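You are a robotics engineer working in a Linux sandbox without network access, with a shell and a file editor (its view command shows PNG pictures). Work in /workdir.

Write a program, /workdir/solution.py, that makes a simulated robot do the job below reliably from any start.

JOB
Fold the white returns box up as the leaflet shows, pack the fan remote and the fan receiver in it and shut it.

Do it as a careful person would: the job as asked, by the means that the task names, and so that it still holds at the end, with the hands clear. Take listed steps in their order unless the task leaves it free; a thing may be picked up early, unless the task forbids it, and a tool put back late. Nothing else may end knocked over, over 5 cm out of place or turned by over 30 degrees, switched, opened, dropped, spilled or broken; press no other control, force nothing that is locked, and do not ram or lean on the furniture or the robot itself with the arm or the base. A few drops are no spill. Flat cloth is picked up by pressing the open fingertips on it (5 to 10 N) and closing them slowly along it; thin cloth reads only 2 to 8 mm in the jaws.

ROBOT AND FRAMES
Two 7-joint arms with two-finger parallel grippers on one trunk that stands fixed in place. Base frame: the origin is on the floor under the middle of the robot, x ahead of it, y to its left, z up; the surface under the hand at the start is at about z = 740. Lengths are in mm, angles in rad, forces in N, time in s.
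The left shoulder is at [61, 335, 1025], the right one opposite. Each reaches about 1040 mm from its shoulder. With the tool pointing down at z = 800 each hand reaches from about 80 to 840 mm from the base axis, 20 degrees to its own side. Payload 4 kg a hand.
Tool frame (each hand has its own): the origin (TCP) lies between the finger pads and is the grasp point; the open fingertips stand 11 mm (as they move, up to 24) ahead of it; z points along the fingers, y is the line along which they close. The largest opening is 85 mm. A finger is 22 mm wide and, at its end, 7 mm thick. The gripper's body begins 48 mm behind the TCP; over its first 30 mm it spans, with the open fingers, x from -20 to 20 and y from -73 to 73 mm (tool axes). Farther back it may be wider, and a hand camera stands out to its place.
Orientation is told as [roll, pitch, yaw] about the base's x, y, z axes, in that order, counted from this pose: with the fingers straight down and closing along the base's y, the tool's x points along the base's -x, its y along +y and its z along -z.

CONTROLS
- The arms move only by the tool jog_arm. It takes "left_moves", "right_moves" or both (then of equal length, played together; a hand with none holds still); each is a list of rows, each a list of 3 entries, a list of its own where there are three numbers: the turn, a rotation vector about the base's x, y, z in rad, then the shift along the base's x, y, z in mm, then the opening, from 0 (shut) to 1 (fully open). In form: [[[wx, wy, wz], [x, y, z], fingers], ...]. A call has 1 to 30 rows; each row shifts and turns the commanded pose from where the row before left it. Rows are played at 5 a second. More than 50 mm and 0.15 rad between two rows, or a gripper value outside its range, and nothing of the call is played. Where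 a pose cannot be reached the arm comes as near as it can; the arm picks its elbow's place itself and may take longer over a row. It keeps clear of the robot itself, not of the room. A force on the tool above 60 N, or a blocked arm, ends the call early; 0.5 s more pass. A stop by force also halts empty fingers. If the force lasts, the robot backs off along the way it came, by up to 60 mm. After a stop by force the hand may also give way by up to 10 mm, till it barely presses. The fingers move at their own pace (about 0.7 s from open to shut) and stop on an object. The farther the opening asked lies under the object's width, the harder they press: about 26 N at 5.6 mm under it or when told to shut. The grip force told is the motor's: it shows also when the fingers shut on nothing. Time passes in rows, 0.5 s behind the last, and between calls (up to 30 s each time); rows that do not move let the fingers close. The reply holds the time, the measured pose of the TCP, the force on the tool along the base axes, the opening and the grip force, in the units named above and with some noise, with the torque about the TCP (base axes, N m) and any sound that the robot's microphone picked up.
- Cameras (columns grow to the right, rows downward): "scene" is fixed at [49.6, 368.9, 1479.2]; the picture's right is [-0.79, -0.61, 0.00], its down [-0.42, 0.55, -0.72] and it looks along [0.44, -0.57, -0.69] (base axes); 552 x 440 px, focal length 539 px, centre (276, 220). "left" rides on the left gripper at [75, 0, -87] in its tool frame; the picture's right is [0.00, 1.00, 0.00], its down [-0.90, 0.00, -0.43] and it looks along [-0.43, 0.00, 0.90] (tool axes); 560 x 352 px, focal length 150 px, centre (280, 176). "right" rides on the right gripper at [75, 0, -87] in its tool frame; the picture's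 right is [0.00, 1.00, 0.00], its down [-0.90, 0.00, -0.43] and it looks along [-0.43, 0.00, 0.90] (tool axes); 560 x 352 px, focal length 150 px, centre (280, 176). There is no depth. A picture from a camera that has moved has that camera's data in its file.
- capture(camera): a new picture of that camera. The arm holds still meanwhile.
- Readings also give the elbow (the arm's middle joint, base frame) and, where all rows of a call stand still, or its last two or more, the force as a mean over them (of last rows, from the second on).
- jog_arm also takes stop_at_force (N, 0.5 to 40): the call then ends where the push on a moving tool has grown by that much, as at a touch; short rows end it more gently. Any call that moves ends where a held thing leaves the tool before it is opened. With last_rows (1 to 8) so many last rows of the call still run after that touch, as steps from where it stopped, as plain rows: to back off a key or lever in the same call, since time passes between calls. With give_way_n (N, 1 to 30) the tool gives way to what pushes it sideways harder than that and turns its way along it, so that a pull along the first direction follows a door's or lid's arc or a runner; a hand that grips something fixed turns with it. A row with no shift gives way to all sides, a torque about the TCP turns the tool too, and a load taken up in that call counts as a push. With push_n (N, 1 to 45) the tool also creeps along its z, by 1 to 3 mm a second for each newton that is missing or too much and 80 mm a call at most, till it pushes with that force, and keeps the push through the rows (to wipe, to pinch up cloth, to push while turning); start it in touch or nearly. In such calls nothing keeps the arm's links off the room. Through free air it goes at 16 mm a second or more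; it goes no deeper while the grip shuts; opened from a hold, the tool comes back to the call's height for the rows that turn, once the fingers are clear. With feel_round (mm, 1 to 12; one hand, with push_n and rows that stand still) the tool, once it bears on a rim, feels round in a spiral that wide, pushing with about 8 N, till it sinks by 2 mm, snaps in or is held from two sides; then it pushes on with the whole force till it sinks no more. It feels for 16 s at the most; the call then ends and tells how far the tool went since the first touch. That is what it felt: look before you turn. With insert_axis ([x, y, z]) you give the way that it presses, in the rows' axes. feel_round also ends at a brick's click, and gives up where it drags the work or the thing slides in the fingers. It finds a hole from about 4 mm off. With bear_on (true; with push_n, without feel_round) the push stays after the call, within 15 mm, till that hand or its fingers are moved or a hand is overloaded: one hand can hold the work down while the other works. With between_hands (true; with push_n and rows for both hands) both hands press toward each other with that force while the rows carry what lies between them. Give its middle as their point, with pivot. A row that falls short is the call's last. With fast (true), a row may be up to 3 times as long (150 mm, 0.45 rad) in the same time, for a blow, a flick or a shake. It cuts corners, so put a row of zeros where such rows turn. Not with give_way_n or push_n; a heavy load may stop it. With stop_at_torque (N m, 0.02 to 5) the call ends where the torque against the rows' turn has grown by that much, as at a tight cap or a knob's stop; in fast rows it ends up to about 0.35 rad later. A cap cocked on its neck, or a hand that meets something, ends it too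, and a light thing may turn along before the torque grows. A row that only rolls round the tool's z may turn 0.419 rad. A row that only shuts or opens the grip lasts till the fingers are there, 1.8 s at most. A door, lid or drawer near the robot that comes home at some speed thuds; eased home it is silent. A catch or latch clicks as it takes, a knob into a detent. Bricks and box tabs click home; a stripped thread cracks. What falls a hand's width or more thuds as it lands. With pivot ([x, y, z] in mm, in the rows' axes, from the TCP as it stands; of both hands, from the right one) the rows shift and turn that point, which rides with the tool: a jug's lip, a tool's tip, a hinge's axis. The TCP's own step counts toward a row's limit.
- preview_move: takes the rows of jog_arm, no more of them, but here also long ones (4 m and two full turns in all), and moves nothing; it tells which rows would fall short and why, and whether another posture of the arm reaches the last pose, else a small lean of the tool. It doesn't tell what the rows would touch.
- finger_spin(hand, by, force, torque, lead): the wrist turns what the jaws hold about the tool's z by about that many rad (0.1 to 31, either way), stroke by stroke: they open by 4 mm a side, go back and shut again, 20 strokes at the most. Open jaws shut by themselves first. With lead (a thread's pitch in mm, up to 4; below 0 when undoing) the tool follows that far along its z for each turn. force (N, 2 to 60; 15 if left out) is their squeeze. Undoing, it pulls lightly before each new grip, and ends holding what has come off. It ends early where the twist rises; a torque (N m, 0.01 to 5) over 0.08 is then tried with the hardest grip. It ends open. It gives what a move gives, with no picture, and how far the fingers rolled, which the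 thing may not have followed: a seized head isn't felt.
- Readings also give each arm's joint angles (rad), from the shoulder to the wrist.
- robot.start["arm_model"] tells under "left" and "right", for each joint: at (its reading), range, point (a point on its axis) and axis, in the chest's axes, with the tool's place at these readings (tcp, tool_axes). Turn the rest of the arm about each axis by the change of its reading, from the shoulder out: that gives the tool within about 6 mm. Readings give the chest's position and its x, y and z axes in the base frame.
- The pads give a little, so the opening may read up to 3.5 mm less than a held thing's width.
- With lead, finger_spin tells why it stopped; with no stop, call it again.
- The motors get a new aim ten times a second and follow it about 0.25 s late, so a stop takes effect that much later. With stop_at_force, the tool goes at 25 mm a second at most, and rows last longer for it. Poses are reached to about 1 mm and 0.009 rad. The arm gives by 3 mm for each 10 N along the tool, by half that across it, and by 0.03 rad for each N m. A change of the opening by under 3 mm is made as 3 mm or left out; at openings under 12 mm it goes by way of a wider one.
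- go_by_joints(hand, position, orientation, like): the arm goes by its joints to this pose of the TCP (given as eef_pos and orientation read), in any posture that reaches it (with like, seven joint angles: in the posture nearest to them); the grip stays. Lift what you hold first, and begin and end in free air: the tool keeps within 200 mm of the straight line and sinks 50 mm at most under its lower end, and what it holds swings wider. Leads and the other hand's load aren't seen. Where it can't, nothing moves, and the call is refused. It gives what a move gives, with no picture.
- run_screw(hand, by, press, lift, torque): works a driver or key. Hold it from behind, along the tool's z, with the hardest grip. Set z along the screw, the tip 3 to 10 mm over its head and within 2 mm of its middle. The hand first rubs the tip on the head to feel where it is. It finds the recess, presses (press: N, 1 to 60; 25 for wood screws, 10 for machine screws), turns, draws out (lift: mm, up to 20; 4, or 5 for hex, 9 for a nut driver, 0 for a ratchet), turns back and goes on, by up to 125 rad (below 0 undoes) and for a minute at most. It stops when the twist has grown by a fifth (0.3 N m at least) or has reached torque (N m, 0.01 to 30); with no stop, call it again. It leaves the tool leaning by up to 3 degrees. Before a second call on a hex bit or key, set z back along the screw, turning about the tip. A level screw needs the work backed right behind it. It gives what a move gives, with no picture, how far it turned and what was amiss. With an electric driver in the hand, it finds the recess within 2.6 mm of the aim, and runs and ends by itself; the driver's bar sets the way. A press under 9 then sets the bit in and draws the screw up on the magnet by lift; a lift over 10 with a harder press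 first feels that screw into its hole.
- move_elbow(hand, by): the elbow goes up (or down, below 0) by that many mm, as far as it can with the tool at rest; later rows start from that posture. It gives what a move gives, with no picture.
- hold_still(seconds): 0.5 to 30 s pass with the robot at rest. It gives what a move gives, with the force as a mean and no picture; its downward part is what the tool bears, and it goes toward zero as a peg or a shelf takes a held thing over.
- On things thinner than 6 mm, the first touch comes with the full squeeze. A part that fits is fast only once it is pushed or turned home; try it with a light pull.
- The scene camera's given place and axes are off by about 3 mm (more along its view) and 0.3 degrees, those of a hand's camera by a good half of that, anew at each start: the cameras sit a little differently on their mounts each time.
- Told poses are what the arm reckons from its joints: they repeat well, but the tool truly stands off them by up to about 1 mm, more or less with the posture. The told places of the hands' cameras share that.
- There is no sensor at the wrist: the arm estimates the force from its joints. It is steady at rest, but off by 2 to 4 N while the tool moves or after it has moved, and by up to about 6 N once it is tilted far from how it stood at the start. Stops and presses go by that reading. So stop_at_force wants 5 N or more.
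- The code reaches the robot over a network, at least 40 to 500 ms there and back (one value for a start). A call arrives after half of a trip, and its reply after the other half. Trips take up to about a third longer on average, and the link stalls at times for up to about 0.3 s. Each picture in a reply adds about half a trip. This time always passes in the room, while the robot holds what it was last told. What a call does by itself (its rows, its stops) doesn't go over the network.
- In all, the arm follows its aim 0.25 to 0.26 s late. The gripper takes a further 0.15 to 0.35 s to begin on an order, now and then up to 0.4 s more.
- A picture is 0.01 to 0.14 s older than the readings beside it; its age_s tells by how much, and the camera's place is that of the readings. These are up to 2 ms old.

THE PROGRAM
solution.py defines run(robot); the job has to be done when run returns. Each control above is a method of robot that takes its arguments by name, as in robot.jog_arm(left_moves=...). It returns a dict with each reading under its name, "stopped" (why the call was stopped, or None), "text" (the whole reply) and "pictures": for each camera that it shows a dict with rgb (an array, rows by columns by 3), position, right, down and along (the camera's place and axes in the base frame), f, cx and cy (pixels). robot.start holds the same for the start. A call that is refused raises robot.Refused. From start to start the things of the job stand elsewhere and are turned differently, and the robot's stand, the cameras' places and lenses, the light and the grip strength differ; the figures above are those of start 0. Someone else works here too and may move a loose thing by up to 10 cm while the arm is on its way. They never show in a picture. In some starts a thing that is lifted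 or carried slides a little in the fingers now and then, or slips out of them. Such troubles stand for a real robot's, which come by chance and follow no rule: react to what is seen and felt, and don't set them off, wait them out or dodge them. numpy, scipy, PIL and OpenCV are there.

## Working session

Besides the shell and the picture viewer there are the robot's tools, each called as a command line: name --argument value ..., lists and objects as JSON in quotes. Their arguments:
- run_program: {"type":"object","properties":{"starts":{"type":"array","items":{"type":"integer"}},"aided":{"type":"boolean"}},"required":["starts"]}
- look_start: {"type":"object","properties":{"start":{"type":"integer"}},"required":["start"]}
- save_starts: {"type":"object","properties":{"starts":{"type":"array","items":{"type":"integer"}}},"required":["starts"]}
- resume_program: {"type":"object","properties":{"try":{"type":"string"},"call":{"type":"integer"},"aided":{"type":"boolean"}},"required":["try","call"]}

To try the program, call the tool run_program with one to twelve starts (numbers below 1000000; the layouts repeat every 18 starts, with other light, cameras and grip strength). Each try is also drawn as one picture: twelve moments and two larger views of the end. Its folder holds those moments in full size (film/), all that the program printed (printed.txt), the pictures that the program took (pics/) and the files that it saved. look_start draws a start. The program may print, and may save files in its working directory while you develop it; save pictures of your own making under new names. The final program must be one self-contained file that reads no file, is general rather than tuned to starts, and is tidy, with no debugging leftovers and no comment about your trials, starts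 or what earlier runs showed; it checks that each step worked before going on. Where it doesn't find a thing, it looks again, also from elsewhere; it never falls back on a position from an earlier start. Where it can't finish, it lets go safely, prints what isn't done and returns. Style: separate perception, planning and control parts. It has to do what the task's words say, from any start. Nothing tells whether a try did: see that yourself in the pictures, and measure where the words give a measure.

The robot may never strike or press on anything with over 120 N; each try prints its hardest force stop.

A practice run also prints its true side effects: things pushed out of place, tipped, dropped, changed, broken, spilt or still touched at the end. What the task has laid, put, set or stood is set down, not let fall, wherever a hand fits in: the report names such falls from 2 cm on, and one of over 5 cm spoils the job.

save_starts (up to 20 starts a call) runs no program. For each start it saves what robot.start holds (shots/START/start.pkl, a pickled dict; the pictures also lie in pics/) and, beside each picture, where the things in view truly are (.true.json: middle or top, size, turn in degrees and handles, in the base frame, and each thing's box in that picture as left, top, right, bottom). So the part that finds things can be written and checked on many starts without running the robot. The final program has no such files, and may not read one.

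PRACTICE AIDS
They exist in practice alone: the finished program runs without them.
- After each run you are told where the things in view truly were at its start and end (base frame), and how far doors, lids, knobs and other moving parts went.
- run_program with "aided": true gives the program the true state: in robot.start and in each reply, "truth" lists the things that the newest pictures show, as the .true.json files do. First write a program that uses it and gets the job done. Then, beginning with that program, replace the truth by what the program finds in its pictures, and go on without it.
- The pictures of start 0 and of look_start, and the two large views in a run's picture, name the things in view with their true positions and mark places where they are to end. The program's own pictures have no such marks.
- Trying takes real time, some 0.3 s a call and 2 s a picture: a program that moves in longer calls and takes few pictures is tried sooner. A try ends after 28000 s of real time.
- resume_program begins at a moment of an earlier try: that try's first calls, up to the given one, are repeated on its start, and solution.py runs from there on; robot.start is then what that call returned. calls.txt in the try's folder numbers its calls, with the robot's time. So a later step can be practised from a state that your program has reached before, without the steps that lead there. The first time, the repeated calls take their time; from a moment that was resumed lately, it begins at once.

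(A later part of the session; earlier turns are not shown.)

run_program --starts '[156,157,158,159,160,161,162,163,164,165,166,167]'

```text
start 156: the program ran to its end; ended at 556 s after 255 calls; force stops 0; side effects: none; picture: runs/060_start156/film.png
truly, at the start (base frame, mm): white returns box middle [418.0, -148.0, 741.0], turned -167.0 degrees; fan remote middle [609.0, 110.0, 748.0], turned 41.0 degrees; white returns box inside top [418.0, -149.0, 743.0], turned -167.0 degrees; fan receiver middle [408.0, 244.0, 749.0], turned -124.0 degrees; white returns box left back ear middle [551.0, -222.0, 741.0], turned to 0.0 degrees (shut 90.0, open 0.0); white returns box back wall middle [441.0, -248.0, 741.0], turned to -0.0 degrees (shut 90.0, open 0.0); white returns box left side middle [528.0, -122.0, 741.0], turned to -0.0 degrees (shut 90.0, open 0.0); box leaflet middle [736.0, -259.0, 873.0], turned -106.0 degrees; white returns box left lid wing middle [563.0, -324.0, 741.0], turned to 0.0 degrees (shut 90.0, open 0.0); white returns box lid middle [463.0, -344.0, 741.0], turned to 0.0 degrees (shut 90.0, open 0.0); white returns box left front ear middle [505.0, -22.0, 741.0], turned to -0.0 degrees (shut 90.0, open 0.0); white returns box right back ear middle [331.0, -273.0, 741.0], turned to 0.0 degrees (shut 90.0, open 0.0); white returns box front wall middle [394.0, -47.0, 741.0], turned to -0.0 degrees (shut 90.0, open 0.0); white returns box right side middle [307.0, -173.0, 741.0], turned to -0.0 degrees (shut 90.0, open 0.0); white returns box inner wall middle [381.0, 11.0, 741.0], turned to -0.0 degrees (shut 90.0, open 0.0); white returns box wall top middle [388.0, -18.0, 741.0], turned to -0.0 degrees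 (shut 90.0, open 0.0)
truly, at the end (base frame, mm): white returns box wall top middle [432.0, 84.0, 795.0], turned to 84.0 degrees (shut 90.0, open 0.0); white returns box front wall middle [432.0, 88.0, 768.0], turned to 89.5 degrees (shut 90.0, open 0.0); white returns box lid flap middle [432.0, 76.0, 773.0], turned to 87.5 degrees (shut 90.0, open 0.0); white returns box inner wall middle [432.0, 81.0, 769.0], turned to 95.1 degrees (shut 90.0, open 0.0); white returns box back wall middle [440.0, -67.0, 768.0], turned to 87.6 degrees (shut 90.0, open 0.0); white returns box lid middle [436.0, 4.0, 795.0], turned to 92.2 degrees (shut 90.0, open 0.0); white returns box right lid wing middle [354.0, 3.0, 774.0], turned to 89.6 degrees (shut 90.0, open 0.0); white returns box right side middle [349.0, 6.0, 768.0], turned to 89.3 degrees (shut 90.0, open 0.0); white returns box left lid wing middle [518.0, 12.0, 774.0], turned to 89.1 degrees (shut 90.0, open 0.0); white returns box left side middle [523.0, 16.0, 768.0], turned to 89.3 degrees (shut 90.0, open 0.0); box leaflet middle [736.0, -259.0, 873.0], turned -106.0 degrees
truly, parts that move: white returns box left back ear turns from 90 (shut) to 0 (open) degrees: 0 at the start, -8.1 to 172 on the way, 89.6 at the end; white returns box back wall turns from 90 (shut) to 0 (open) degrees: -0 at the start, -0 to 90.5 on the way, 87.6 at the end; white returns box left side turns from 90 (shut) to 0 (open) degrees: -0 at the start, -0 to 138.6 on the way, 89.3 at the end; white returns box left lid wing turns from 90 (shut) to 0 (open) degrees: 0 at the start, 0 to 164.3 on the way, 89.1 at the end; white returns box lid turns from 90 (shut) to 0 (open) degrees: 0 at the start, -0.6 to 92.2 on the way,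 92.2 at the end; white returns box left front ear turns from 90 (shut) to 0 (open) degrees: -0 at the start, -8.2 to 172 on the way, 89.6 at the end; white returns box right back ear turns from 90 (shut) to 0 (open) degrees: 0 at the start, -12.4 to 172 on the way, 89.6 at the end; white returns box front wall turns from 90 (shut) to 0 (open) degrees: -0 at the start, -0 to 91.6 on the way, 89.5 at the end
The box is folded, packed and shut.

start 157: the program ran to its end; ended at 518 s after 224 calls; force stops 0; side effects: none; picture: runs/060_start157/film.png
truly, at the start (base frame, mm): white returns box middle [430.0, -179.0, 741.0], turned -171.0 degrees; fan remote middle [478.0, 54.0, 748.0], turned -88.0 degrees; white returns box inside top [431.0, -181.0, 743.0], turned -171.0 degrees; fan receiver middle [676.0, 151.0, 749.0], turned -62.0 degrees; white returns box back wall middle [447.0, -281.0, 741.0], turned to -0.0 degrees (shut 90.0, open 0.0); white returns box lid middle [462.0, -378.0, 741.0], turned to 0.0 degrees (shut 90.0, open 0.0); white returns box inner wall middle [405.0, -19.0, 741.0], turned to -0.0 degrees (shut 90.0, open 0.0); white returns box right back ear middle [335.0, -299.0, 741.0], turned to 0.0 degrees (shut 90.0, open 0.0); white returns box right lid wing middle [362.0, -398.0, 741.0], turned to 0.0 degrees (shut 90.0, open 0.0); white returns box left back ear middle [558.0, -263.0, 741.0], turned to 0.0 degrees (shut 90.0, open 0.0); white returns box left front ear middle [526.0, -60.0, 741.0], turned to -0.0 degrees (shut 90.0, open 0.0); white returns box left lid wing middle [564.0, -365.0, 741.0], turned to 0.0 degrees (shut 90.0, open 0.0); white returns box wall top middle [409.0, -48.0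, 741.0], turned to -0.0 degrees (shut 90.0, open 0.0); white returns box lid flap middle [477.0, -470.0, 741.0], turned to 0.0 degrees (shut 90.0, open 0.0); white returns box right side middle [319.0, -197.0, 741.0], turned to -0.0 degrees (shut 90.0, open 0.0); white returns box left side middle [542.0, -161.0, 741.0], turned to -0.0 degrees (shut 90.0, open 0.0)
truly, at the end (base frame, mm): white returns box wall top middle [450.0, 84.0, 795.0], turned to 84.0 degrees (shut 90.0, open 0.0); white returns box front wall middle [450.0, 87.0, 768.0], turned to 89.5 degrees (shut 90.0, open 0.0); white returns box lid flap middle [450.0, 76.0, 773.0], turned to 87.6 degrees (shut 90.0, open 0.0); white returns box inner wall middle [450.0, 80.0, 769.0], turned to 95.2 degrees (shut 90.0, open 0.0); white returns box back wall middle [456.0, -67.0, 768.0], turned to 87.6 degrees (shut 90.0, open 0.0); white returns box left front ear middle [508.0, 86.0, 768.0], turned to 89.6 degrees (shut 90.0, open 0.0); white returns box lid middle [453.0, 4.0, 795.0], turned to 92.1 degrees (shut 90.0, open 0.0); white returns box right side middle [366.0, 7.0, 768.0], turned to 89.3 degrees (shut 90.0, open 0.0); white returns box left lid wing middle [535.0, 10.0, 775.0], turned to 89.7 degrees (shut 90.0, open 0.0); white returns box left side middle [540.0, 14.0, 768.0], turned to 89.3 degrees (shut 90.0, open 0.0); box leaflet middle [775.0, -159.0, 873.0], turned -105.0 degrees
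truly, parts that move: white returns box back wall turns from 90 (shut) to 0 (open) degrees: -0 at the start, -0 to 90.5 on the way, 87.6 at the end; white returns box lid turns from 90 (shut) to 0 (open) degrees: 0 at the start, -0.3 to 92.1 on the way, 92.1 at the end; white returns box inner wall turns from 90 (shut) to 0 (open) degrees: -0 at the start, -0 to 123.3 on the way, 95.2 at the end; white returns box right back ear turns from 90 (shut) to 0 (open) degrees: 0 at the start, -12.8 to 172 on the way, 89.4 at the end; white returns box right lid wing turns from 90 (shut) to 0 (open) degrees: 0 at the start, 0 to 166.7 on the way, 90.7 at the end; white returns box left back ear turns from 90 (shut) to 0 (open) degrees: 0 at the start, -10.9 to 172 on the way, 89.4 at the end; white returns box left front ear turns from 90 (shut) to 0 (open) degrees: -0 at the start, -10.9 to 172 on the way, 89.6 at the end; white returns box left lid wing turns from 90 (shut) to 0 (open) degrees: 0 at the start, 0 to 163.6 on the way, 89.7 at the end
The box is folded, packed and shut.

start 158: the program ran to its end; ended at 530 s after 230 calls; force stops 0; side effects: none; picture: runs/060_start158/film.png
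truly, at the start (base frame, mm): white returns box middle [397.0, -150.0, 741.0], turned 150.0 degrees; fan remote middle [424.0, 126.0, 748.0], turned 82.0 degrees; white returns box inside top [396.0, -152.0, 743.0], turned 150.0 degrees; fan receiver middle [392.0, 251.0, 749.0], turned 134.0 degrees; white returns box left back ear middle [443.0, -296.0, 741.0], turned to 0.0 degrees (shut 90.0, open 0.0); white returns box left lid wing middle [383.0, -379.0, 741.0], turned to 0.0 degrees (shut 90.0, open 0.0); white returns box left side middle [495.0, -207.0, 741.0], turned to -0.0 degrees (shut 90.0, open 0.0); white returns box back wall middle [345.0, -240.0, 741.0], turned to -0.0 degrees (shut 90.0, open 0.0); white returns box lid middle [296.0, -324.0, 741.0], turned to 0.0 degrees (shut 90.0, open 0.0); box leaflet middle [717.0, -151.0, 873.0], turned -75.0 degrees; white returns box left front ear middle [546.0, -118.0, 741.0], turned to -0.0 degrees (shut 90.0, open 0.0); white returns box lid flap middle [249.0, -405.0, 741.0], turned to 0.0 degrees (shut 90.0, open 0.0); white returns box front wall middle [449.0, -61.0, 741.0], turned to -0.0 degrees (shut 90.0, open 0.0); white returns box right back ear middle [248.0, -182.0, 741.0], turned to 0.0 degrees (shut 90.0, open 0.0); white returns box inner wall middle [479.0, -10.0, 741.0], turned to -0.0 degrees (shut 90.0, open 0.0); white returns box right lid wing middle [206.0, -276.0, 741.0], turned to 0.0 degrees (shut 90.0, open 0.0)
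truly, at the end (base frame, mm): white returns box wall top middle [406.0, 83.0, 795.0], turned to 83.6 degrees (shut 90.0, open 0.0); white returns box front wall middle [406.0, 86.0, 768.0], turned to 89.5 degrees (shut 90.0, open 0.0); white returns box lid flap middle [407.0, 74.0, 772.0], turned to 87.3 degrees (shut 90.0, open 0.0); white returns box inner wall middle [407.0, 79.0, 769.0], turned to 95.5 degrees (shut 90.0, open 0.0); white returns box back wall middle [411.0, -69.0, 768.0], turned to 87.6 degrees (shut 90.0, open 0.0); white returns box lid middle [409.0, 2.0, 794.0], turned to 92.4 degrees (shut 90.0, open 0.0); white returns box right lid wing middle [327.0, 3.0, 774.0], turned to 90.6 degrees (shut 90.0, open 0.0); white returns box right side middle [322.0, 6.0, 768.0], turned to 89.3 degrees (shut 90.0, open 0.0); white returns box left lid wing middle [491.0, 8.0, 774.0], turned to 89.5 degrees (shut 90.0, open 0.0); white returns box left side middle [495.0, 12.0, 768.0], turned to 89.3 degrees (shut 90.0, open 0.0); box leaflet middle [717.0, -151.0, 873.0], turned -75.0 degrees
truly, parts that move: white returns box left back ear turns from 90 (shut) to 0 (open) degrees: 0 at the start, -12 to 172 on the way, 89.5 at the end; white returns box left lid wing turns from 90 (shut) to 0 (open) degrees: 0 at the start, 0 to 163.5 on the way, 89.5 at the end; white returns box left side turns from 90 (shut) to 0 (open) degrees: -0 at the start, -0 to 140.4 on the way, 89.3 at the end; white returns box back wall turns from 90 (shut) to 0 (open) degrees: -0 at the start, -0 to 90.5 on the way, 87.6 at the end; white returns box lid turns from 90 (shut) to 0 (open) degrees: 0 at the start, 0 to 92.4 on the way, 92.4 at the end; white returns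 box left front ear turns from 90 (shut) to 0 (open) degrees: -0 at the start, -12 to 172 on the way, 89.6 at the end; white returns box lid flap turns from 90 (shut) to 0 (open) degrees: 0 at the start, 0 to 104 on the way, 87.3 at the end; white returns box front wall turns from 90 (shut) to 0 (open) degrees: -0 at the start, -0 to 91.2 on the way, 89.5 at the end
The box is folded, packed and shut.

start 159: the program ran to its end; ended at 540 s after 224 calls; force stops 0; side effects: none; picture: runs/060_start159/film.png
truly, at the start (base frame, mm): white returns box middle [444.0, -216.0, 741.0], turned 169.0 degrees; fan remote middle [494.0, 137.0, 748.0], turned -179.0 degrees; white returns box inside top [443.0, -218.0, 743.0], turned 169.0 degrees; fan receiver middle [610.0, 168.0, 749.0], turned 23.0 degrees; white returns box inner wall middle [474.0, -57.0, 741.0], turned to -0.0 degrees (shut 90.0, open 0.0); white returns box wall top middle [469.0, -85.0, 741.0], turned to -0.0 degrees (shut 90.0, open 0.0); white returns box back wall middle [424.0, -318.0, 741.0], turned to -0.0 degrees (shut 90.0, open 0.0); white returns box front wall middle [463.0, -115.0, 741.0], turned to -0.0 degrees (shut 90.0, open 0.0); white returns box left back ear middle [535.0, -338.0, 741.0], turned to 0.0 degrees (shut 90.0, open 0.0); white returns box lid middle [406.0, -414.0, 741.0], turned to 0.0 degrees (shut 90.0, open 0.0); white returns box left front ear middle [574.0, -137.0, 741.0], turned to -0.0 degrees (shut 90.0, open 0.0); white returns box left side middle [555.0, -237.0, 741.0], turned to -0.0 degrees (shut 90.0, open 0.0); white returns box right back ear middle [313.0, -296.0, 741.0], turned to 0.0 degrees (shut 90.0, open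 0.0); white returns box left lid wing middle [506.0, -436.0, 741.0], turned to 0.0 degrees (shut 90.0, open 0.0); white returns box right front ear middle [352.0, -94.0, 741.0], turned to -0.0 degrees (shut 90.0, open 0.0); white returns box right side middle [333.0, -195.0, 741.0], turned to -0.0 degrees (shut 90.0, open 0.0)
truly, at the end (base frame, mm): white returns box wall top middle [430.0, 84.0, 795.0], turned to 86.9 degrees (shut 90.0, open 0.0); white returns box front wall middle [430.0, 88.0, 768.0], turned to 89.5 degrees (shut 90.0, open 0.0); white returns box lid flap middle [430.0, 76.0, 773.0], turned to 87.5 degrees (shut 90.0, open 0.0); white returns box inner wall middle [430.0, 80.0, 769.0], turned to 92.3 degrees (shut 90.0, open 0.0); white returns box back wall middle [433.0, -67.0, 768.0], turned to 87.6 degrees (shut 90.0, open 0.0); white returns box lid middle [432.0, 4.0, 795.0], turned to 92.2 degrees (shut 90.0, open 0.0); white returns box right lid wing middle [350.0, 5.0, 774.0], turned to 90.5 degrees (shut 90.0, open 0.0); white returns box right side middle [345.0, 9.0, 768.0], turned to 89.3 degrees (shut 90.0, open 0.0); white returns box left lid wing middle [513.0, 9.0, 774.0], turned to 90.8 degrees (shut 90.0, open 0.0); white returns box left side middle [518.0, 13.0, 768.0], turned to 89.3 degrees (shut 90.0, open 0.0); box leaflet middle [744.0, -220.0, 873.0], turned -78.0 degrees
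truly, parts that move: white returns box inner wall turns from 90 (shut) to 0 (open) degrees: -0 at the start, -0 to 123.4 on the way, 92.3 at the end; white returns box wall top turns from 90 (shut) to 0 (open) degrees: -0 at the start, -0.1 to 88.3 on the way, 86.9 at the end; white returns box back wall turns from 90 (shut) to 0 (open) degrees: -0 at the start, -0 to 90.5 on the way, 87.6 at the end; white returns box front wall turns from 90 (shut) to 0 (open) degrees: -0 at the start, -0 to 90.5 on the way, 89.5 at the end; white returns box left back ear turns from 90 (shut) to 0 (open) degrees: 0 at the start, -11.2 to 172 on the way, 89.5 at the end; white returns box lid turns from 90 (shut) to 0 (open) degrees: 0 at the start, -0.3 to 92.2 on the way, 92.2 at the end; white returns box left front ear turns from 90 (shut) to 0 (open) degrees: -0 at the start, -11.2 to 172 on the way, 89.6 at the end; white returns box left side turns from 90 (shut) to 0 (open) degrees: -0 at the start, -0 to 140.1 on the way, 89.3 at the end
The box is folded, packed and shut.

start 160: the program ran to its end; ended at 478 s after 225 calls; force stops 0; side effects: none; picture: runs/060_start160/film.png
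truly, at the start (base frame, mm): white returns box middle [421.0, -76.0, 741.0], turned 164.0 degrees; fan remote middle [515.0, 131.0, 748.0], turned -104.0 degrees; white returns box inside top [421.0, -77.0, 743.0], turned 164.0 degrees; fan receiver middle [423.0, 253.0, 749.0], turned 15.0 degrees; white returns box left side middle [530.0, -108.0, 741.0], turned to -0.0 degrees (shut 90.0, open 0.0); white returns box left back ear middle [501.0, -206.0, 741.0], turned to 0.0 degrees (shut 90.0, open 0.0); white returns box back wall middle [392.0, -175.0, 741.0], turned to -0.0 degrees (shut 90.0, open 0.0); white returns box left front ear middle [559.0, -9.0, 741.0], turned to -0.0 degrees (shut 90.0, open 0.0); white returns box left lid wing middle [462.0, -301.0, 741.0], turned to 0.0 degrees (shut 90.0, open 0.0); white returns box front wall middle [450.0, 23.0, 741.0], turned to -0.0 degrees (shut 90.0, open 0.0); white returns box lid middle [365.0, -269.0, 741.0], turned to -0.0 degrees (shut 90.0, open 0.0); white returns box wall top middle [459.0, 52.0, 741.0], turned to -0.0 degrees (shut 90.0, open 0.0); white returns box inner wall middle [467.0, 80.0, 741.0], turned to -0.0 degrees (shut 90.0, open 0.0); white returns box right side middle [313.0, -44.0, 741.0], turned to -0.0 degrees (shut 90.0, open 0.0); white returns box right back ear middle [284.0, -142.0, 741.0], turned to 0.0 degrees (shut 90.0, open 0.0); box leaflet middle [849.0, -189.0, 873.0], turned -85.0 degrees
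truly, at the end (base frame, mm): white returns box wall top middle [479.0, 80.0, 795.0], turned to 86.5 degrees (shut 90.0, open 0.0); white returns box front wall middle [479.0, 84.0, 768.0], turned to 89.5 degrees (shut 90.0, open 0.0); white returns box lid flap middle [479.0, 72.0, 772.0], turned to 87.1 degrees (shut 90.0, open 0.0); white returns box inner wall middle [479.0, 76.0, 769.0], turned to 92.8 degrees (shut 90.0, open 0.0); white returns box back wall middle [481.0, -71.0, 768.0], turned to 87.6 degrees (shut 90.0, open 0.0); white returns box left front ear middle [537.0, 81.0, 768.0], turned to 89.6 degrees (shut 90.0, open 0.0); white returns box lid middle [480.0, 0.0, 794.0], turned to 92.6 degrees (shut 90.0, open 0.0); white returns box right lid wing middle [398.0, 2.0, 774.0], turned to 89.1 degrees (shut 90.0, open 0.0); white returns box right side middle [393.0, 6.0, 768.0], turned to 89.3 degrees (shut 90.0, open 0.0); white returns box left lid wing middle [562.0, 3.0, 774.0], turned to 89.0 degrees (shut 90.0, open 0.0); white returns box left side middle [567.0, 7.0, 768.0], turned to 89.3 degrees (shut 90.0, open 0.0); box leaflet middle [849.0, -189.0, 873.0], turned -85.0 degrees
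truly, parts that move: white returns box left side turns from 90 (shut) to 0 (open) degrees: -0 at the start, -0 to 138.9 on the way, 89.3 at the end; white returns box left back ear turns from 90 (shut) to 0 (open) degrees: 0 at the start, -8.9 to 172 on the way, 89.5 at the end; white returns box back wall turns from 90 (shut) to 0 (open) degrees: -0 at the start, -0 to 90.5 on the way, 87.6 at the end; white returns box left front ear turns from 90 (shut) to 0 (open) degrees: -0 at the start, -8.9 to 172 on the way, 89.6 at the end; white returns box left lid wing turns from 90 (shut) to 0 (open) degrees: 0 at the start, 0 to 164.8 on the way, 89 at the end; white returns box front wall turns from 90 (shut) to 0 (open) degrees: -0 at the start, -0 to 90.5 on the way, 89.5 at the end; white returns box lid turns from 90 (shut) to 0 (open) degrees: -0 at the start, -0 to 92.6 on the way, 92.6 at the end; white returns box wall top turns from 90 (shut) to 0 (open) degrees: -0 at the start, -0 to 87.8 on the way, 86.5 at the end
The box is folded, packed and shut.

start 161: the program ran to its end; ended at 93 s after 51 calls; force stops 0; side effects: none; picture: runs/060_start161/film.png
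truly, at the start (base frame, mm): white returns box middle [487.0, -76.0, 741.0], turned 122.0 degrees; fan remote middle [471.0, 224.0, 748.0], turned 179.0 degrees; white returns box inside top [486.0, -76.0, 743.0], turned 122.0 degrees; fan receiver middle [586.0, 247.0, 749.0], turned -79.0 degrees; white returns box back wall middle [399.0, -130.0, 741.0], turned to -0.0 degrees (shut 90.0, open 0.0); white returns box left back ear middle [459.0, -226.0, 741.0], turned to 0.0 degrees (shut 90.0, open 0.0); white returns box left side middle [546.0, -172.0, 741.0], turned to -0.0 degrees (shut 90.0, open 0.0); white returns box right back ear middle [341.0, -33.0, 741.0], turned to 0.0 degrees (shut 90.0, open 0.0); white returns box lid middle [316.0, -181.0, 741.0], turned to -0.0 degrees (shut 90.0, open 0.0); white returns box right front ear middle [515.0, 74.0, 741.0], turned to -0.0 degrees (shut 90.0, open 0.0); white returns box right side middle [428.0, 21.0, 741.0], turned to 0.0 degrees (shut 90.0, open 0.0); white returns box left lid wing middle [366.0, -270.0, 741.0], turned to 0.0 degrees (shut 90.0, open 0.0); white returns box front wall middle [575.0, -21.0, 741.0], turned to -0.0 degrees (shut 90.0, open 0.0); white returns box right lid wing middle [259.0, -96.0, 741.0], turned to 0.0 degrees (shut 90.0, open 0.0); white returns box left front ear middle [634.0, -118.0, 741.0], turned to -0.0 degrees (shut 90.0, open 0.0); white returns box wall top middle [601.0, -6.0, 741.0], turned to -0.0 degrees (shut 90.0, open 0.0)
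truly, at the end (base frame, mm): white returns box middle [487.0, -76.0, 741.0], turned 122.0 degrees; fan remote middle [449.0, 280.0, 748.0], turned 90.0 degrees; white returns box inside top [486.0, -76.0, 743.0], turned 122.0 degrees; fan receiver middle [590.0, 281.0, 749.0], turned -90.0 degrees; white returns box inner wall middle [626.0, 10.0, 741.0], turned to -0.0 degrees (shut 90.0, open 0.0); white returns box wall top middle [601.0, -6.0, 741.0], turned to -0.0 degrees (shut 90.0, open 0.0); white returns box right front ear middle [515.0, 74.0, 741.0], turned to -0.0 degrees (shut 90.0, open 0.0); white returns box front wall middle [575.0, -21.0, 741.0], turned to -0.0 degrees (shut 90.0, open 0.0); white returns box right side middle [428.0, 21.0, 741.0], turned to 0.0 degrees (shut 90.0, open 0.0); white returns box left front ear middle [634.0, -118.0, 741.0], turned to -0.0 degrees (shut 90.0, open 0.0); white returns box left side middle [546.0, -172.0, 741.0], turned to -0.0 degrees (shut 90.0, open 0.0); white returns box back wall middle [399.0, -130.0, 741.0], turned to -0.0 degrees (shut 90.0, open 0.0); white returns box right back ear middle [341.0, -33.0, 741.0], turned to 0.0 degrees (shut 90.0, open 0.0); white returns box lid middle [316.0, -181.0, 741.0], turned to -0.0 degrees (shut 90.0, open 0.0); white returns box right lid wing middle [259.0, -96.0, 741.0], turned to 0.0 degrees (shut 90.0, open 0.0); white returns box left back ear middle [459.0, -226.0, 741.0], turned to 0.0 degrees (shut 90.0, open 0.0)
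truly, parts that move: white returns box back wall turns from 90 (shut) to 0 (open) degrees: -0 at the start, -0 to -0 on the way, -0 at the end; white returns box left back ear turns from 90 (shut) to 0 (open) degrees: 0 at the start, 0 to 0 on the way, 0 at the end; white returns box left side turns from 90 (shut) to 0 (open) degrees: -0 at the start, -0 to -0 on the way, -0 at the end; white returns box right back ear turns from 90 (shut) to 0 (open) degrees: 0 at the start, 0 to 0 on the way, 0 at the end; white returns box lid turns from 90 (shut) to 0 (open) degrees: -0 at the start, -0 to -0 on the way, -0 at the end; white returns box right front ear turns from 90 (shut) to 0 (open) degrees: -0 at the start, -0 to -0 on the way, -0 at the end; white returns box right side turns from 90 (shut) to 0 (open) degrees: 0 at the start, 0 to 0 on the way, 0 at the end; white returns box left lid wing turns from 90 (shut) to 0 (open) degrees: 0 at the start, 0 to 0 on the way, 0 at the end
Could not lay the blank ready: the right hand did not get to its place.
Not done: lay the blank ready; fold up the far side; fold up the near side; fold in the far back ear; fold in the near back ear; fold in the far front ear; fold in the near front ear; stand the far side upright; stand the near side upright; fold up the front wall; roll the inner wall over and lock it; fold up the back wall; fold in the far wing; fold in the near wing; fold in the flap; pack the fan receiver; pack the fan remote; shut the lid.

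start 162: the program ran to its end; ended at 515 s after 233 calls; force stops 0; side effects: none; picture: runs/060_start162/film.png
truly, at the start (base frame, mm): white returns box middle [525.0, -221.0, 741.0], turned 139.0 degrees; fan remote middle [618.0, 20.0, 748.0], turned 68.0 degrees; white returns box inside top [524.0, -222.0, 743.0], turned 139.0 degrees; fan receiver middle [406.0, 103.0, 749.0], turned 107.0 degrees; white returns box right front ear middle [506.0, -69.0, 741.0], turned to -0.0 degrees (shut 90.0, open 0.0); white returns box inner wall middle [631.0, -98.0, 741.0], turned to -0.0 degrees (shut 90.0, open 0.0); white returns box back wall middle [458.0, -299.0, 741.0], turned to -0.0 degrees (shut 90.0, open 0.0); white returns box wall top middle [612.0, -120.0, 741.0], turned to -0.0 degrees (shut 90.0, open 0.0); white returns box lid middle [394.0, -374.0, 741.0], turned to 0.0 degrees (shut 90.0, open 0.0); white returns box front wall middle [592.0, -143.0, 741.0], turned to -0.0 degrees (shut 90.0, open 0.0); white returns box right back ear middle [372.0, -225.0, 741.0], turned to 0.0 degrees (shut 90.0, open 0.0); white returns box left back ear middle [544.0, -372.0, 741.0], turned to 0.0 degrees (shut 90.0, open 0.0); white returns box right side middle [439.0, -147.0, 741.0], turned to -0.0 degrees (shut 90.0, open 0.0); white returns box right lid wing middle [314.0, -309.0, 741.0], turned to 0.0 degrees (shut 90.0, open 0.0); white returns box left lid wing middle [469.0, -443.0, 741.0], turned to 0.0 degrees (shut 90.0, open 0.0); white returns box left side middle [611.0, -295.0, 741.0], turned to -0.0 degrees (shut 90.0, open 0.0)
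truly, at the end (base frame, mm): white returns box wall top middle [479.0, 88.0, 795.0], turned to 86.3 degrees (shut 90.0, open 0.0); white returns box front wall middle [478.0, 91.0, 768.0], turned to 89.5 degrees (shut 90.0, open 0.0); white returns box lid flap middle [479.0, 79.0, 772.0], turned to 87.4 degrees (shut 90.0, open 0.0); white returns box inner wall middle [479.0, 84.0, 769.0], turned to 92.9 degrees (shut 90.0, open 0.0); white returns box back wall middle [484.0, -63.0, 768.0], turned to 87.7 degrees (shut 90.0, open 0.0); white returns box left front ear middle [536.0, 90.0, 768.0], turned to 89.6 degrees (shut 90.0, open 0.0); white returns box lid middle [481.0, 7.0, 794.0], turned to 92.3 degrees (shut 90.0, open 0.0); white returns box right lid wing middle [399.0, 8.0, 774.0], turned to 89.6 degrees (shut 90.0, open 0.0); white returns box right side middle [394.0, 11.0, 768.0], turned to 89.3 degrees (shut 90.0, open 0.0); white returns box left lid wing middle [563.0, 13.0, 774.0], turned to 89.7 degrees (shut 90.0, open 0.0); white returns box left side middle [568.0, 17.0, 768.0], turned to 89.3 degrees (shut 90.0, open 0.0); box leaflet middle [848.0, -297.0, 873.0], turned -94.0 degrees
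truly, parts that move: white returns box right front ear turns from 90 (shut) to 0 (open) degrees: -0 at the start, -11.1 to 172 on the way, 89.6 at the end; white returns box inner wall turns from 90 (shut) to 0 (open) degrees: -0 at the start, -0 to 119.7 on the way, 92.9 at the end; white returns box back wall turns from 90 (shut) to 0 (open) degrees: -0 at the start, -0 to 90.5 on the way, 87.7 at the end; white returns box wall top turns from 90 (shut) to 0 (open) degrees: -0 at the start, -0.1 to 87.7 on the way, 86.3 at the end; white returns box lid turns from 90 (shut) to 0 (open) degrees: 0 at the start, 0 to 92.3 on the way, 92.3 at the end; white returns box front wall turns from 90 (shut) to 0 (open) degrees: -0 at the start, -0 to 90.6 on the way, 89.5 at the end; white returns box right back ear turns from 90 (shut) to 0 (open) degrees: 0 at the start, -11.1 to 172 on the way, 89.4 at the end; white returns box left back ear turns from 90 (shut) to 0 (open) degrees: 0 at the start, -8.7 to 172 on the way, 89.4 at the end
The box is folded, packed and shut.

start 163: the program ran to its end; ended at 535 s after 234 calls; force stops 0; side effects: none; picture: runs/060_start163/film.png
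truly, at the start (base frame, mm): white returns box middle [533.0, -245.0, 741.0], turned 145.0 degrees; fan remote middle [580.0, 7.0, 748.0], turned -75.0 degrees; white returns box inside top [532.0, -246.0, 743.0], turned 145.0 degrees; fan receiver middle [406.0, 124.0, 749.0], turned -164.0 degrees; white returns box back wall middle [475.0, -330.0, 741.0], turned to -0.0 degrees (shut 90.0, open 0.0); white returns box left back ear middle [568.0, -393.0, 741.0], turned to 0.0 degrees (shut 90.0, open 0.0); white returns box lid middle [419.0, -410.0, 741.0], turned to 0.0 degrees (shut 90.0, open 0.0); white returns box left lid wing middle [502.0, -471.0, 741.0], turned to 0.0 degrees (shut 90.0, open 0.0); white returns box left side middle [627.0, -309.0, 741.0], turned to -0.0 degrees (shut 90.0, open 0.0); white returns box right back ear middle [382.0, -265.0, 741.0], turned to 0.0 degrees (shut 90.0, open 0.0); white returns box right lid wing middle [333.0, -355.0, 741.0], turned to 0.0 degrees (shut 90.0, open 0.0); white returns box lid flap middle [366.0, -487.0, 741.0], turned to 0.0 degrees (shut 90.0, open 0.0); white returns box right side middle [440.0, -180.0, 741.0], turned to -0.0 degrees (shut 90.0, open 0.0); white returns box front wall middle [592.0, -160.0, 741.0], turned to -0.0 degrees (shut 90.0, open 0.0); white returns box left front ear middle [685.0, -224.0, 741.0], turned to -0.0 degrees (shut 90.0, open 0.0); white returns box right front ear middle [498.0, -96.0, 741.0], turned to -0.0 degrees (shut 90.0, open 0.0)
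truly, at the end (base frame, mm): white returns box wall top middle [478.0, 86.0, 795.0], turned to 84.3 degrees (shut 90.0, open 0.0); white returns box lid flap middle [478.0, 78.0, 774.0], turned to 87.8 degrees (shut 90.0, open 0.0); white returns box front wall middle [478.0, 89.0, 768.0], turned to 89.5 degrees (shut 90.0, open 0.0); white returns box inner wall middle [478.0, 82.0, 769.0], turned to 94.9 degrees (shut 90.0, open 0.0); white returns box back wall middle [480.0, -65.0, 768.0], turned to 87.6 degrees (shut 90.0, open 0.0); white returns box lid middle [479.0, 5.0, 795.0], turned to 91.8 degrees (shut 90.0, open 0.0); white returns box right lid wing middle [397.0, 7.0, 775.0], turned to 89.6 degrees (shut 90.0, open 0.0); white returns box right side middle [392.0, 11.0, 768.0], turned to 89.2 degrees (shut 90.0, open 0.0); white returns box left lid wing middle [561.0, 10.0, 775.0], turned to 88.9 degrees (shut 90.0, open 0.0); white returns box left side middle [566.0, 14.0, 768.0], turned to 89.2 degrees (shut 90.0, open 0.0)
truly, parts that move: white returns box back wall turns from 90 (shut) to 0 (open) degrees: -0 at the start, -0 to 90.5 on the way, 87.6 at the end; white returns box left back ear turns from 90 (shut) to 0 (open) degrees: 0 at the start, -8.2 to 172 on the way, 89.4 at the end; white returns box lid turns from 90 (shut) to 0 (open) degrees: 0 at the start, 0 to 91.8 on the way, 91.8 at the end; white returns box left lid wing turns from 90 (shut) to 0 (open) degrees: 0 at the start, 0 to 162.6 on the way, 88.9 at the end; white returns box left side turns from 90 (shut) to 0 (open) degrees: -0 at the start, -0 to 138.6 on the way, 89.2 at the end; white returns box right back ear turns from 90 (shut) to 0 (open) degrees: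 0 at the start, -11.6 to 172 on the way, 89.4 at the end; white returns box right lid wing turns from 90 (shut) to 0 (open) degrees: 0 at the start, 0 to 163.9 on the way, 89.6 at the end; white returns box lid flap turns from 90 (shut) to 0 (open) degrees: 0 at the start, 0 to 103.9 on the way, 87.8 at the end
The box is folded, packed and shut.

start 164: the program ran to its end; ended at 489 s after 226 calls; force stops 0; side effects: none; picture: runs/060_start164/film.png
truly, at the start (base frame, mm): white returns box middle [410.0, -247.0, 741.0], turned 179.0 degrees; fan remote middle [614.0, 37.0, 748.0], turned 13.0 degrees; white returns box inside top [410.0, -249.0, 743.0], turned 179.0 degrees; fan receiver middle [355.0, 59.0, 749.0], turned 24.0 degrees; white returns box left back ear middle [522.0, -351.0, 741.0], turned to 0.0 degrees (shut 90.0, open 0.0); white returns box left lid wing middle [510.0, -453.0, 741.0], turned to 0.0 degrees (shut 90.0, open 0.0); white returns box back wall middle [409.0, -350.0, 741.0], turned to -0.0 degrees (shut 90.0, open 0.0); white returns box lid middle [408.0, -448.0, 741.0], turned to 0.0 degrees (shut 90.0, open 0.0); white returns box left side middle [523.0, -248.0, 741.0], turned to -0.0 degrees (shut 90.0, open 0.0); box leaflet middle [730.0, -401.0, 873.0], turned -96.0 degrees; white returns box lid flap middle [407.0, -542.0, 741.0], turned to 0.0 degrees (shut 90.0, open 0.0); white returns box right back ear middle [296.0, -349.0, 741.0], turned to 0.0 degrees (shut 90.0, open 0.0); white returns box right lid wing middle [306.0, -451.0, 741.0], turned to 0.0 degrees (shut 90.0, open 0.0); white returns box left front ear middle [524.0, -146.0, 741.0], turned to -0.0 degrees (shut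 90.0, open 0.0); white returns box right side middle [297.0, -246.0, 741.0], turned to -0.0 degrees (shut 90.0, open 0.0); white returns box front wall middle [411.0, -144.0, 741.0], turned to -0.0 degrees (shut 90.0, open 0.0)
truly, at the end (base frame, mm): white returns box wall top middle [463.0, 88.0, 795.0], turned to 85.0 degrees (shut 90.0, open 0.0); white returns box front wall middle [463.0, 91.0, 768.0], turned to 89.5 degrees (shut 90.0, open 0.0); white returns box lid flap middle [464.0, 79.0, 773.0], turned to 87.6 degrees (shut 90.0, open 0.0); white returns box inner wall middle [463.0, 84.0, 769.0], turned to 94.2 degrees (shut 90.0, open 0.0); white returns box back wall middle [470.0, -63.0, 768.0], turned to 87.7 degrees (shut 90.0, open 0.0); white returns box lid middle [467.0, 7.0, 795.0], turned to 92.1 degrees (shut 90.0, open 0.0); white returns box right lid wing middle [385.0, 6.0, 775.0], turned to 89.7 degrees (shut 90.0, open 0.0); white returns box right side middle [380.0, 10.0, 768.0], turned to 89.3 degrees (shut 90.0, open 0.0); white returns box left lid wing middle [549.0, 15.0, 775.0], turned to 88.5 degrees (shut 90.0, open 0.0); white returns box left side middle [553.0, 18.0, 768.0], turned to 89.3 degrees (shut 90.0, open 0.0); box leaflet middle [730.0, -401.0, 873.0], turned -96.0 degrees
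truly, parts that move: white returns box left back ear turns from 90 (shut) to 0 (open) degrees: 0 at the start, -8.4 to 172 on the way, 89.4 at the end; white returns box left lid wing turns from 90 (shut) to 0 (open) degrees: 0 at the start, 0 to 163.1 on the way, 88.5 at the end; white returns box back wall turns from 90 (shut) to 0 (open) degrees: -0 at the start, -0 to 90.5 on the way, 87.7 at the end; white returns box lid turns from 90 (shut) to 0 (open) degrees: 0 at the start, 0 to 92.1 on the way, 92.1 at the end; white returns box left side turns from 90 (shut) to 0 (open) degrees: -0 at the start, -0 to 138.7 on the way, 89.3 at the end; white returns box lid flap turns from 90 (shut) to 0 (open) degrees: 0 at the start, 0 to 105.7 on the way, 87.6 at the end; white returns box right back ear turns from 90 (shut) to 0 (open) degrees: 0 at the start, -13.3 to 172 on the way, 89.4 at the end; white returns box right lid wing turns from 90 (shut) to 0 (open) degrees: 0 at the start, 0 to 165.3 on the way, 89.7 at the end
The box is folded, packed and shut.

start 165: the program ran to its end; ended at 539 s after 252 calls; force stops 0; side effects: none; picture: runs/060_start165/film.png
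truly, at the start (base frame, mm): white returns box middle [376.0, -408.0, 741.0], turned -160.0 degrees; fan remote middle [459.0, -65.0, 748.0], turned 89.0 degrees; white returns box inside top [376.0, -410.0, 743.0], turned -160.0 degrees; fan receiver middle [577.0, 137.0, 749.0], turned 109.0 degrees; white returns box back wall middle [410.0, -505.0, 741.0], turned to -0.0 degrees (shut 90.0, open 0.0); white returns box right back ear middle [304.0, -543.0, 741.0], turned to 0.0 degrees (shut 90.0, open 0.0); white returns box lid middle [444.0, -597.0, 741.0], turned to 0.0 degrees (shut 90.0, open 0.0); white returns box right lid wing middle [348.0, -635.0, 741.0], turned to 0.0 degrees (shut 90.0, open 0.0); white returns box right side middle [269.0, -446.0, 741.0], turned to -0.0 degrees (shut 90.0, open 0.0); white returns box left back ear middle [517.0, -466.0, 741.0], turned to 0.0 degrees (shut 90.0, open 0.0); white returns box left lid wing middle [541.0, -566.0, 741.0], turned to 0.0 degrees (shut 90.0, open 0.0); white returns box left side middle [482.0, -370.0, 741.0], turned to -0.0 degrees (shut 90.0, open 0.0); white returns box lid flap middle [475.0, -685.0, 741.0], turned to 0.0 degrees (shut 90.0, open 0.0); white returns box front wall middle [341.0, -311.0, 741.0], turned to -0.0 degrees (shut 90.0, open 0.0); white returns box right front ear middle [235.0, -350.0, 741.0], turned to -0.0 degrees (shut 90.0, open 0.0); white returns box wall top middle [331.0, -283.0, 741.0], turned to -0.0 degrees (shut 90.0, open 0.0)
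truly, at the end (base frame, mm): white returns box wall top middle [432.0, 88.0, 795.0], turned to 85.5 degrees (shut 90.0, open 0.0); white returns box front wall middle [432.0, 91.0, 768.0], turned to 89.5 degrees (shut 90.0, open 0.0); white returns box lid flap middle [432.0, 79.0, 772.0], turned to 87.3 degrees (shut 90.0, open 0.0); white returns box inner wall middle [432.0, 84.0, 769.0], turned to 93.7 degrees (shut 90.0, open 0.0); white returns box back wall middle [436.0, -63.0, 768.0], turned to 87.6 degrees (shut 90.0, open 0.0); white returns box lid middle [434.0, 7.0, 794.0], turned to 92.4 degrees (shut 90.0, open 0.0); white returns box right lid wing middle [352.0, 8.0, 774.0], turned to 90.2 degrees (shut 90.0, open 0.0); white returns box right side middle [347.0, 12.0, 768.0], turned to 89.3 degrees (shut 90.0, open 0.0); white returns box left lid wing middle [516.0, 12.0, 774.0], turned to 88.7 degrees (shut 90.0, open 0.0); white returns box left side middle [521.0, 16.0, 768.0], turned to 89.3 degrees (shut 90.0, open 0.0); box leaflet middle [720.0, -309.0, 873.0], turned -86.0 degrees
truly, parts that move: white returns box back wall turns from 90 (shut) to 0 (open) degrees: -0 at the start, -0 to 90.5 on the way, 87.6 at the end; white returns box right back ear turns from 90 (shut) to 0 (open) degrees: 0 at the start, -12.9 to 172 on the way, 89.4 at the end; white returns box lid turns from 90 (shut) to 0 (open) degrees: 0 at the start, 0 to 92.4 on the way, 92.4 at the end; white returns box right lid wing turns from 90 (shut) to 0 (open) degrees: 0 at the start, 0 to 166 on the way, 90.2 at the end; white returns box right side turns from 90 (shut) to 0 (open) degrees: -0 at the start, -0 to 140.9 on the way, 89.3 at the end; white returns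 box left back ear turns from 90 (shut) to 0 (open) degrees: 0 at the start, -10.1 to 172 on the way, 89.4 at the end; white returns box left lid wing turns from 90 (shut) to 0 (open) degrees: 0 at the start, 0 to 163.6 on the way, 88.7 at the end; white returns box left side turns from 90 (shut) to 0 (open) degrees: -0 at the start, -0 to 139.5 on the way, 89.3 at the end
The box is folded, packed and shut.

start 166: the program ran to its end; ended at 532 s after 232 calls; force stops 0; side effects: none; picture: runs/060_start166/film.png
truly, at the start (base frame, mm): white returns box middle [409.0, -276.0, 741.0], turned -158.0 degrees; fan remote middle [477.0, -4.0, 748.0], turned -112.0 degrees; white returns box inside top [409.0, -277.0, 743.0], turned -158.0 degrees; fan receiver middle [595.0, 105.0, 749.0], turned -131.0 degrees; white returns box back wall middle [447.0, -372.0, 741.0], turned to -0.0 degrees (shut 90.0, open 0.0); white returns box lid middle [483.0, -463.0, 741.0], turned to 0.0 degrees (shut 90.0, open 0.0); box leaflet middle [722.0, -387.0, 873.0], turned -73.0 degrees; white returns box left back ear middle [552.0, -329.0, 741.0], turned to 0.0 degrees (shut 90.0, open 0.0); white returns box left lid wing middle [579.0, -428.0, 741.0], turned to 0.0 degrees (shut 90.0, open 0.0); white returns box left front ear middle [476.0, -139.0, 741.0], turned to -0.0 degrees (shut 90.0, open 0.0); white returns box right lid wing middle [389.0, -503.0, 741.0], turned to 0.0 degrees (shut 90.0, open 0.0); white returns box right back ear middle [342.0, -412.0, 741.0], turned to 0.0 degrees (shut 90.0, open 0.0); white returns box lid flap middle [517.0, -549.0, 741.0], turned to 0.0 degrees (shut 90.0, open 0.0); white returns box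 left side middle [514.0, -234.0, 741.0], turned to -0.0 degrees (shut 90.0, open 0.0); white returns box right side middle [304.0, -317.0, 741.0], turned to -0.0 degrees (shut 90.0, open 0.0); white returns box inner wall middle [349.0, -124.0, 741.0], turned to -0.0 degrees (shut 90.0, open 0.0)
truly, at the end (base frame, mm): white returns box wall top middle [391.0, 81.0, 795.0], turned to 82.7 degrees (shut 90.0, open 0.0); white returns box front wall middle [391.0, 85.0, 768.0], turned to 89.5 degrees (shut 90.0, open 0.0); white returns box lid flap middle [391.0, 73.0, 772.0], turned to 87.2 degrees (shut 90.0, open 0.0); white returns box inner wall middle [391.0, 78.0, 769.0], turned to 96.4 degrees (shut 90.0, open 0.0); white returns box back wall middle [400.0, -70.0, 768.0], turned to 87.6 degrees (shut 90.0, open 0.0); white returns box left front ear middle [448.0, 85.0, 768.0], turned to 89.6 degrees (shut 90.0, open 0.0); white returns box lid middle [396.0, 1.0, 794.0], turned to 92.5 degrees (shut 90.0, open 0.0); white returns box right lid wing middle [314.0, -1.0, 774.0], turned to 90.8 degrees (shut 90.0, open 0.0); white returns box right side middle [309.0, 3.0, 768.0], turned to 89.3 degrees (shut 90.0, open 0.0); white returns box left lid wing middle [477.0, 9.0, 774.0], turned to 90.3 degrees (shut 90.0, open 0.0); white returns box left side middle [482.0, 13.0, 768.0], turned to 89.3 degrees (shut 90.0, open 0.0); box leaflet middle [722.0, -387.0, 873.0], turned -73.0 degrees
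truly, parts that move: white returns box back wall turns from 90 (shut) to 0 (open) degrees: -0 at the start, -0 to 90.5 on the way, 87.6 at the end; white returns box lid turns from 90 (shut) to 0 (open) degrees: 0 at the start, 0 to 92.5 on the way, 92.5 at the end; white returns box left back ear turns from 90 (shut) to 0 (open) degrees: 0 at the start, -9.1 to 172 on the way, 89.5 at the end; white returns box left lid wing turns from 90 (shut) to 0 (open) degrees: 0 at the start, 0 to 166 on the way, 90.3 at the end; white returns box left front ear turns from 90 (shut) to 0 (open) degrees: -0 at the start, -9.1 to 172 on the way, 89.6 at the end; white returns box right lid wing turns from 90 (shut) to 0 (open) degrees: 0 at the start, 0 to 167.1 on the way, 90.8 at the end; white returns box right back ear turns from 90 (shut) to 0 (open) degrees: 0 at the start, -13.7 to 172 on the way, 89.5 at the end; white returns box lid flap turns from 90 (shut) to 0 (open) degrees: 0 at the start, 0 to 105.2 on the way, 87.2 at the end
The box is folded, packed and shut.

start 167: the program ran to its end; ended at 500 s after 224 calls; force stops 0; side effects: none; picture: runs/060_start167/film.png
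truly, at the start (base frame, mm): white returns box middle [447.0, -110.0, 741.0], turned -152.0 degrees; fan remote middle [395.0, 141.0, 748.0], turned 152.0 degrees; white returns box inside top [447.0, -112.0, 743.0], turned -152.0 degrees; fan receiver middle [625.0, 156.0, 749.0], turned -103.0 degrees; white returns box back wall middle [494.0, -202.0, 741.0], turned to -0.0 degrees (shut 90.0, open 0.0); white returns box lid middle [540.0, -289.0, 741.0], turned to 0.0 degrees (shut 90.0, open 0.0); white returns box right back ear middle [394.0, -254.0, 741.0], turned to 0.0 degrees (shut 90.0, open 0.0); white returns box left back ear middle [594.0, -149.0, 741.0], turned to 0.0 degrees (shut 90.0, open 0.0); white returns box right lid wing middle [451.0, -339.0, 741.0], turned to 0.0 degrees (shut 90.0, open 0.0); white returns box left lid wing middle [632.0, -244.0, 741.0], turned to 0.0 degrees (shut 90.0, open 0.0); white returns box right side middle [346.0, -163.0, 741.0], turned to 0.0 degrees (shut 90.0, open 0.0); white returns box left side middle [547.0, -58.0, 741.0], turned to -0.0 degrees (shut 90.0, open 0.0); white returns box lid flap middle [583.0, -372.0, 741.0], turned to 0.0 degrees (shut 90.0, open 0.0); white returns box front wall middle [399.0, -19.0, 741.0], turned to -0.0 degrees (shut 90.0, open 0.0); white returns box left front ear middle [499.0, 33.0, 741.0], turned to -0.0 degrees (shut 90.0, open 0.0); white returns box right front ear middle [299.0, -72.0, 741.0], turned to -0.0 degrees (shut 90.0, open 0.0)
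truly, at the end (base frame, mm): white returns box middle [475.0, 8.0, 741.0], turned -176.0 degrees; white returns box wall top middle [471.0, 81.0, 795.0], turned to 84.6 degrees (shut 90.0, open 0.0); white returns box front wall middle [470.0, 85.0, 768.0], turned to 89.5 degrees (shut 90.0, open 0.0); white returns box lid flap middle [471.0, 73.0, 773.0], turned to 87.6 degrees (shut 90.0, open 0.0); white returns box inner wall middle [471.0, 78.0, 769.0], turned to 94.6 degrees (shut 90.0, open 0.0); white returns box back wall middle [480.0, -69.0, 768.0], turned to 87.7 degrees (shut 90.0, open 0.0); white returns box lid middle [476.0, 1.0, 795.0], turned to 92.2 degrees (shut 90.0, open 0.0); white returns box right lid wing middle [394.0, -1.0, 774.0], turned to 89.6 degrees (shut 90.0, open 0.0); white returns box right side middle [389.0, 2.0, 768.0], turned to 89.3 degrees (shut 90.0, open 0.0); white returns box left lid wing middle [557.0, 10.0, 774.0], turned to 89.8 degrees (shut 90.0, open 0.0); white returns box left side middle [562.0, 14.0, 768.0], turned to 89.3 degrees (shut 90.0, open 0.0); box leaflet middle [811.0, -86.0, 873.0], turned -86.0 degrees
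truly, parts that move: white returns box back wall turns from 90 (shut) to 0 (open) degrees: -0 at the start, -0 to 90.5 on the way, 87.7 at the end; white returns box lid turns from 90 (shut) to 0 (open) degrees: 0 at the start, 0 to 92.2 on the way, 92.2 at the end; white returns box right back ear turns from 90 (shut) to 0 (open) degrees: 0 at the start, -13 to 172 on the way, 89.4 at the end; white returns box left back ear turns from 90 (shut) to 0 (open) degrees: 0 at the start, -9.7 to 172 on the way, 89.4 at the end; white returns box right lid wing turns from 90 (shut) to 0 (open) degrees: 0 at the start, 0 to 164.3 on the way, 89.6 at the end; white returns box left lid wing turns from 90 (shut) to 0 (open) degrees: 0 at the start, 0 to 164.8 on the way, 89.8 at the end; white returns box right side turns from 90 (shut) to 0 (open) degrees: 0 at the start, 0 to 140.9 on the way, 89.3 at the end; white returns box left side turns from 90 (shut) to 0 (open) degrees: -0 at the start, -0 to 139.3 on the way, 89.3 at the end
The box is folded, packed and shut.
```

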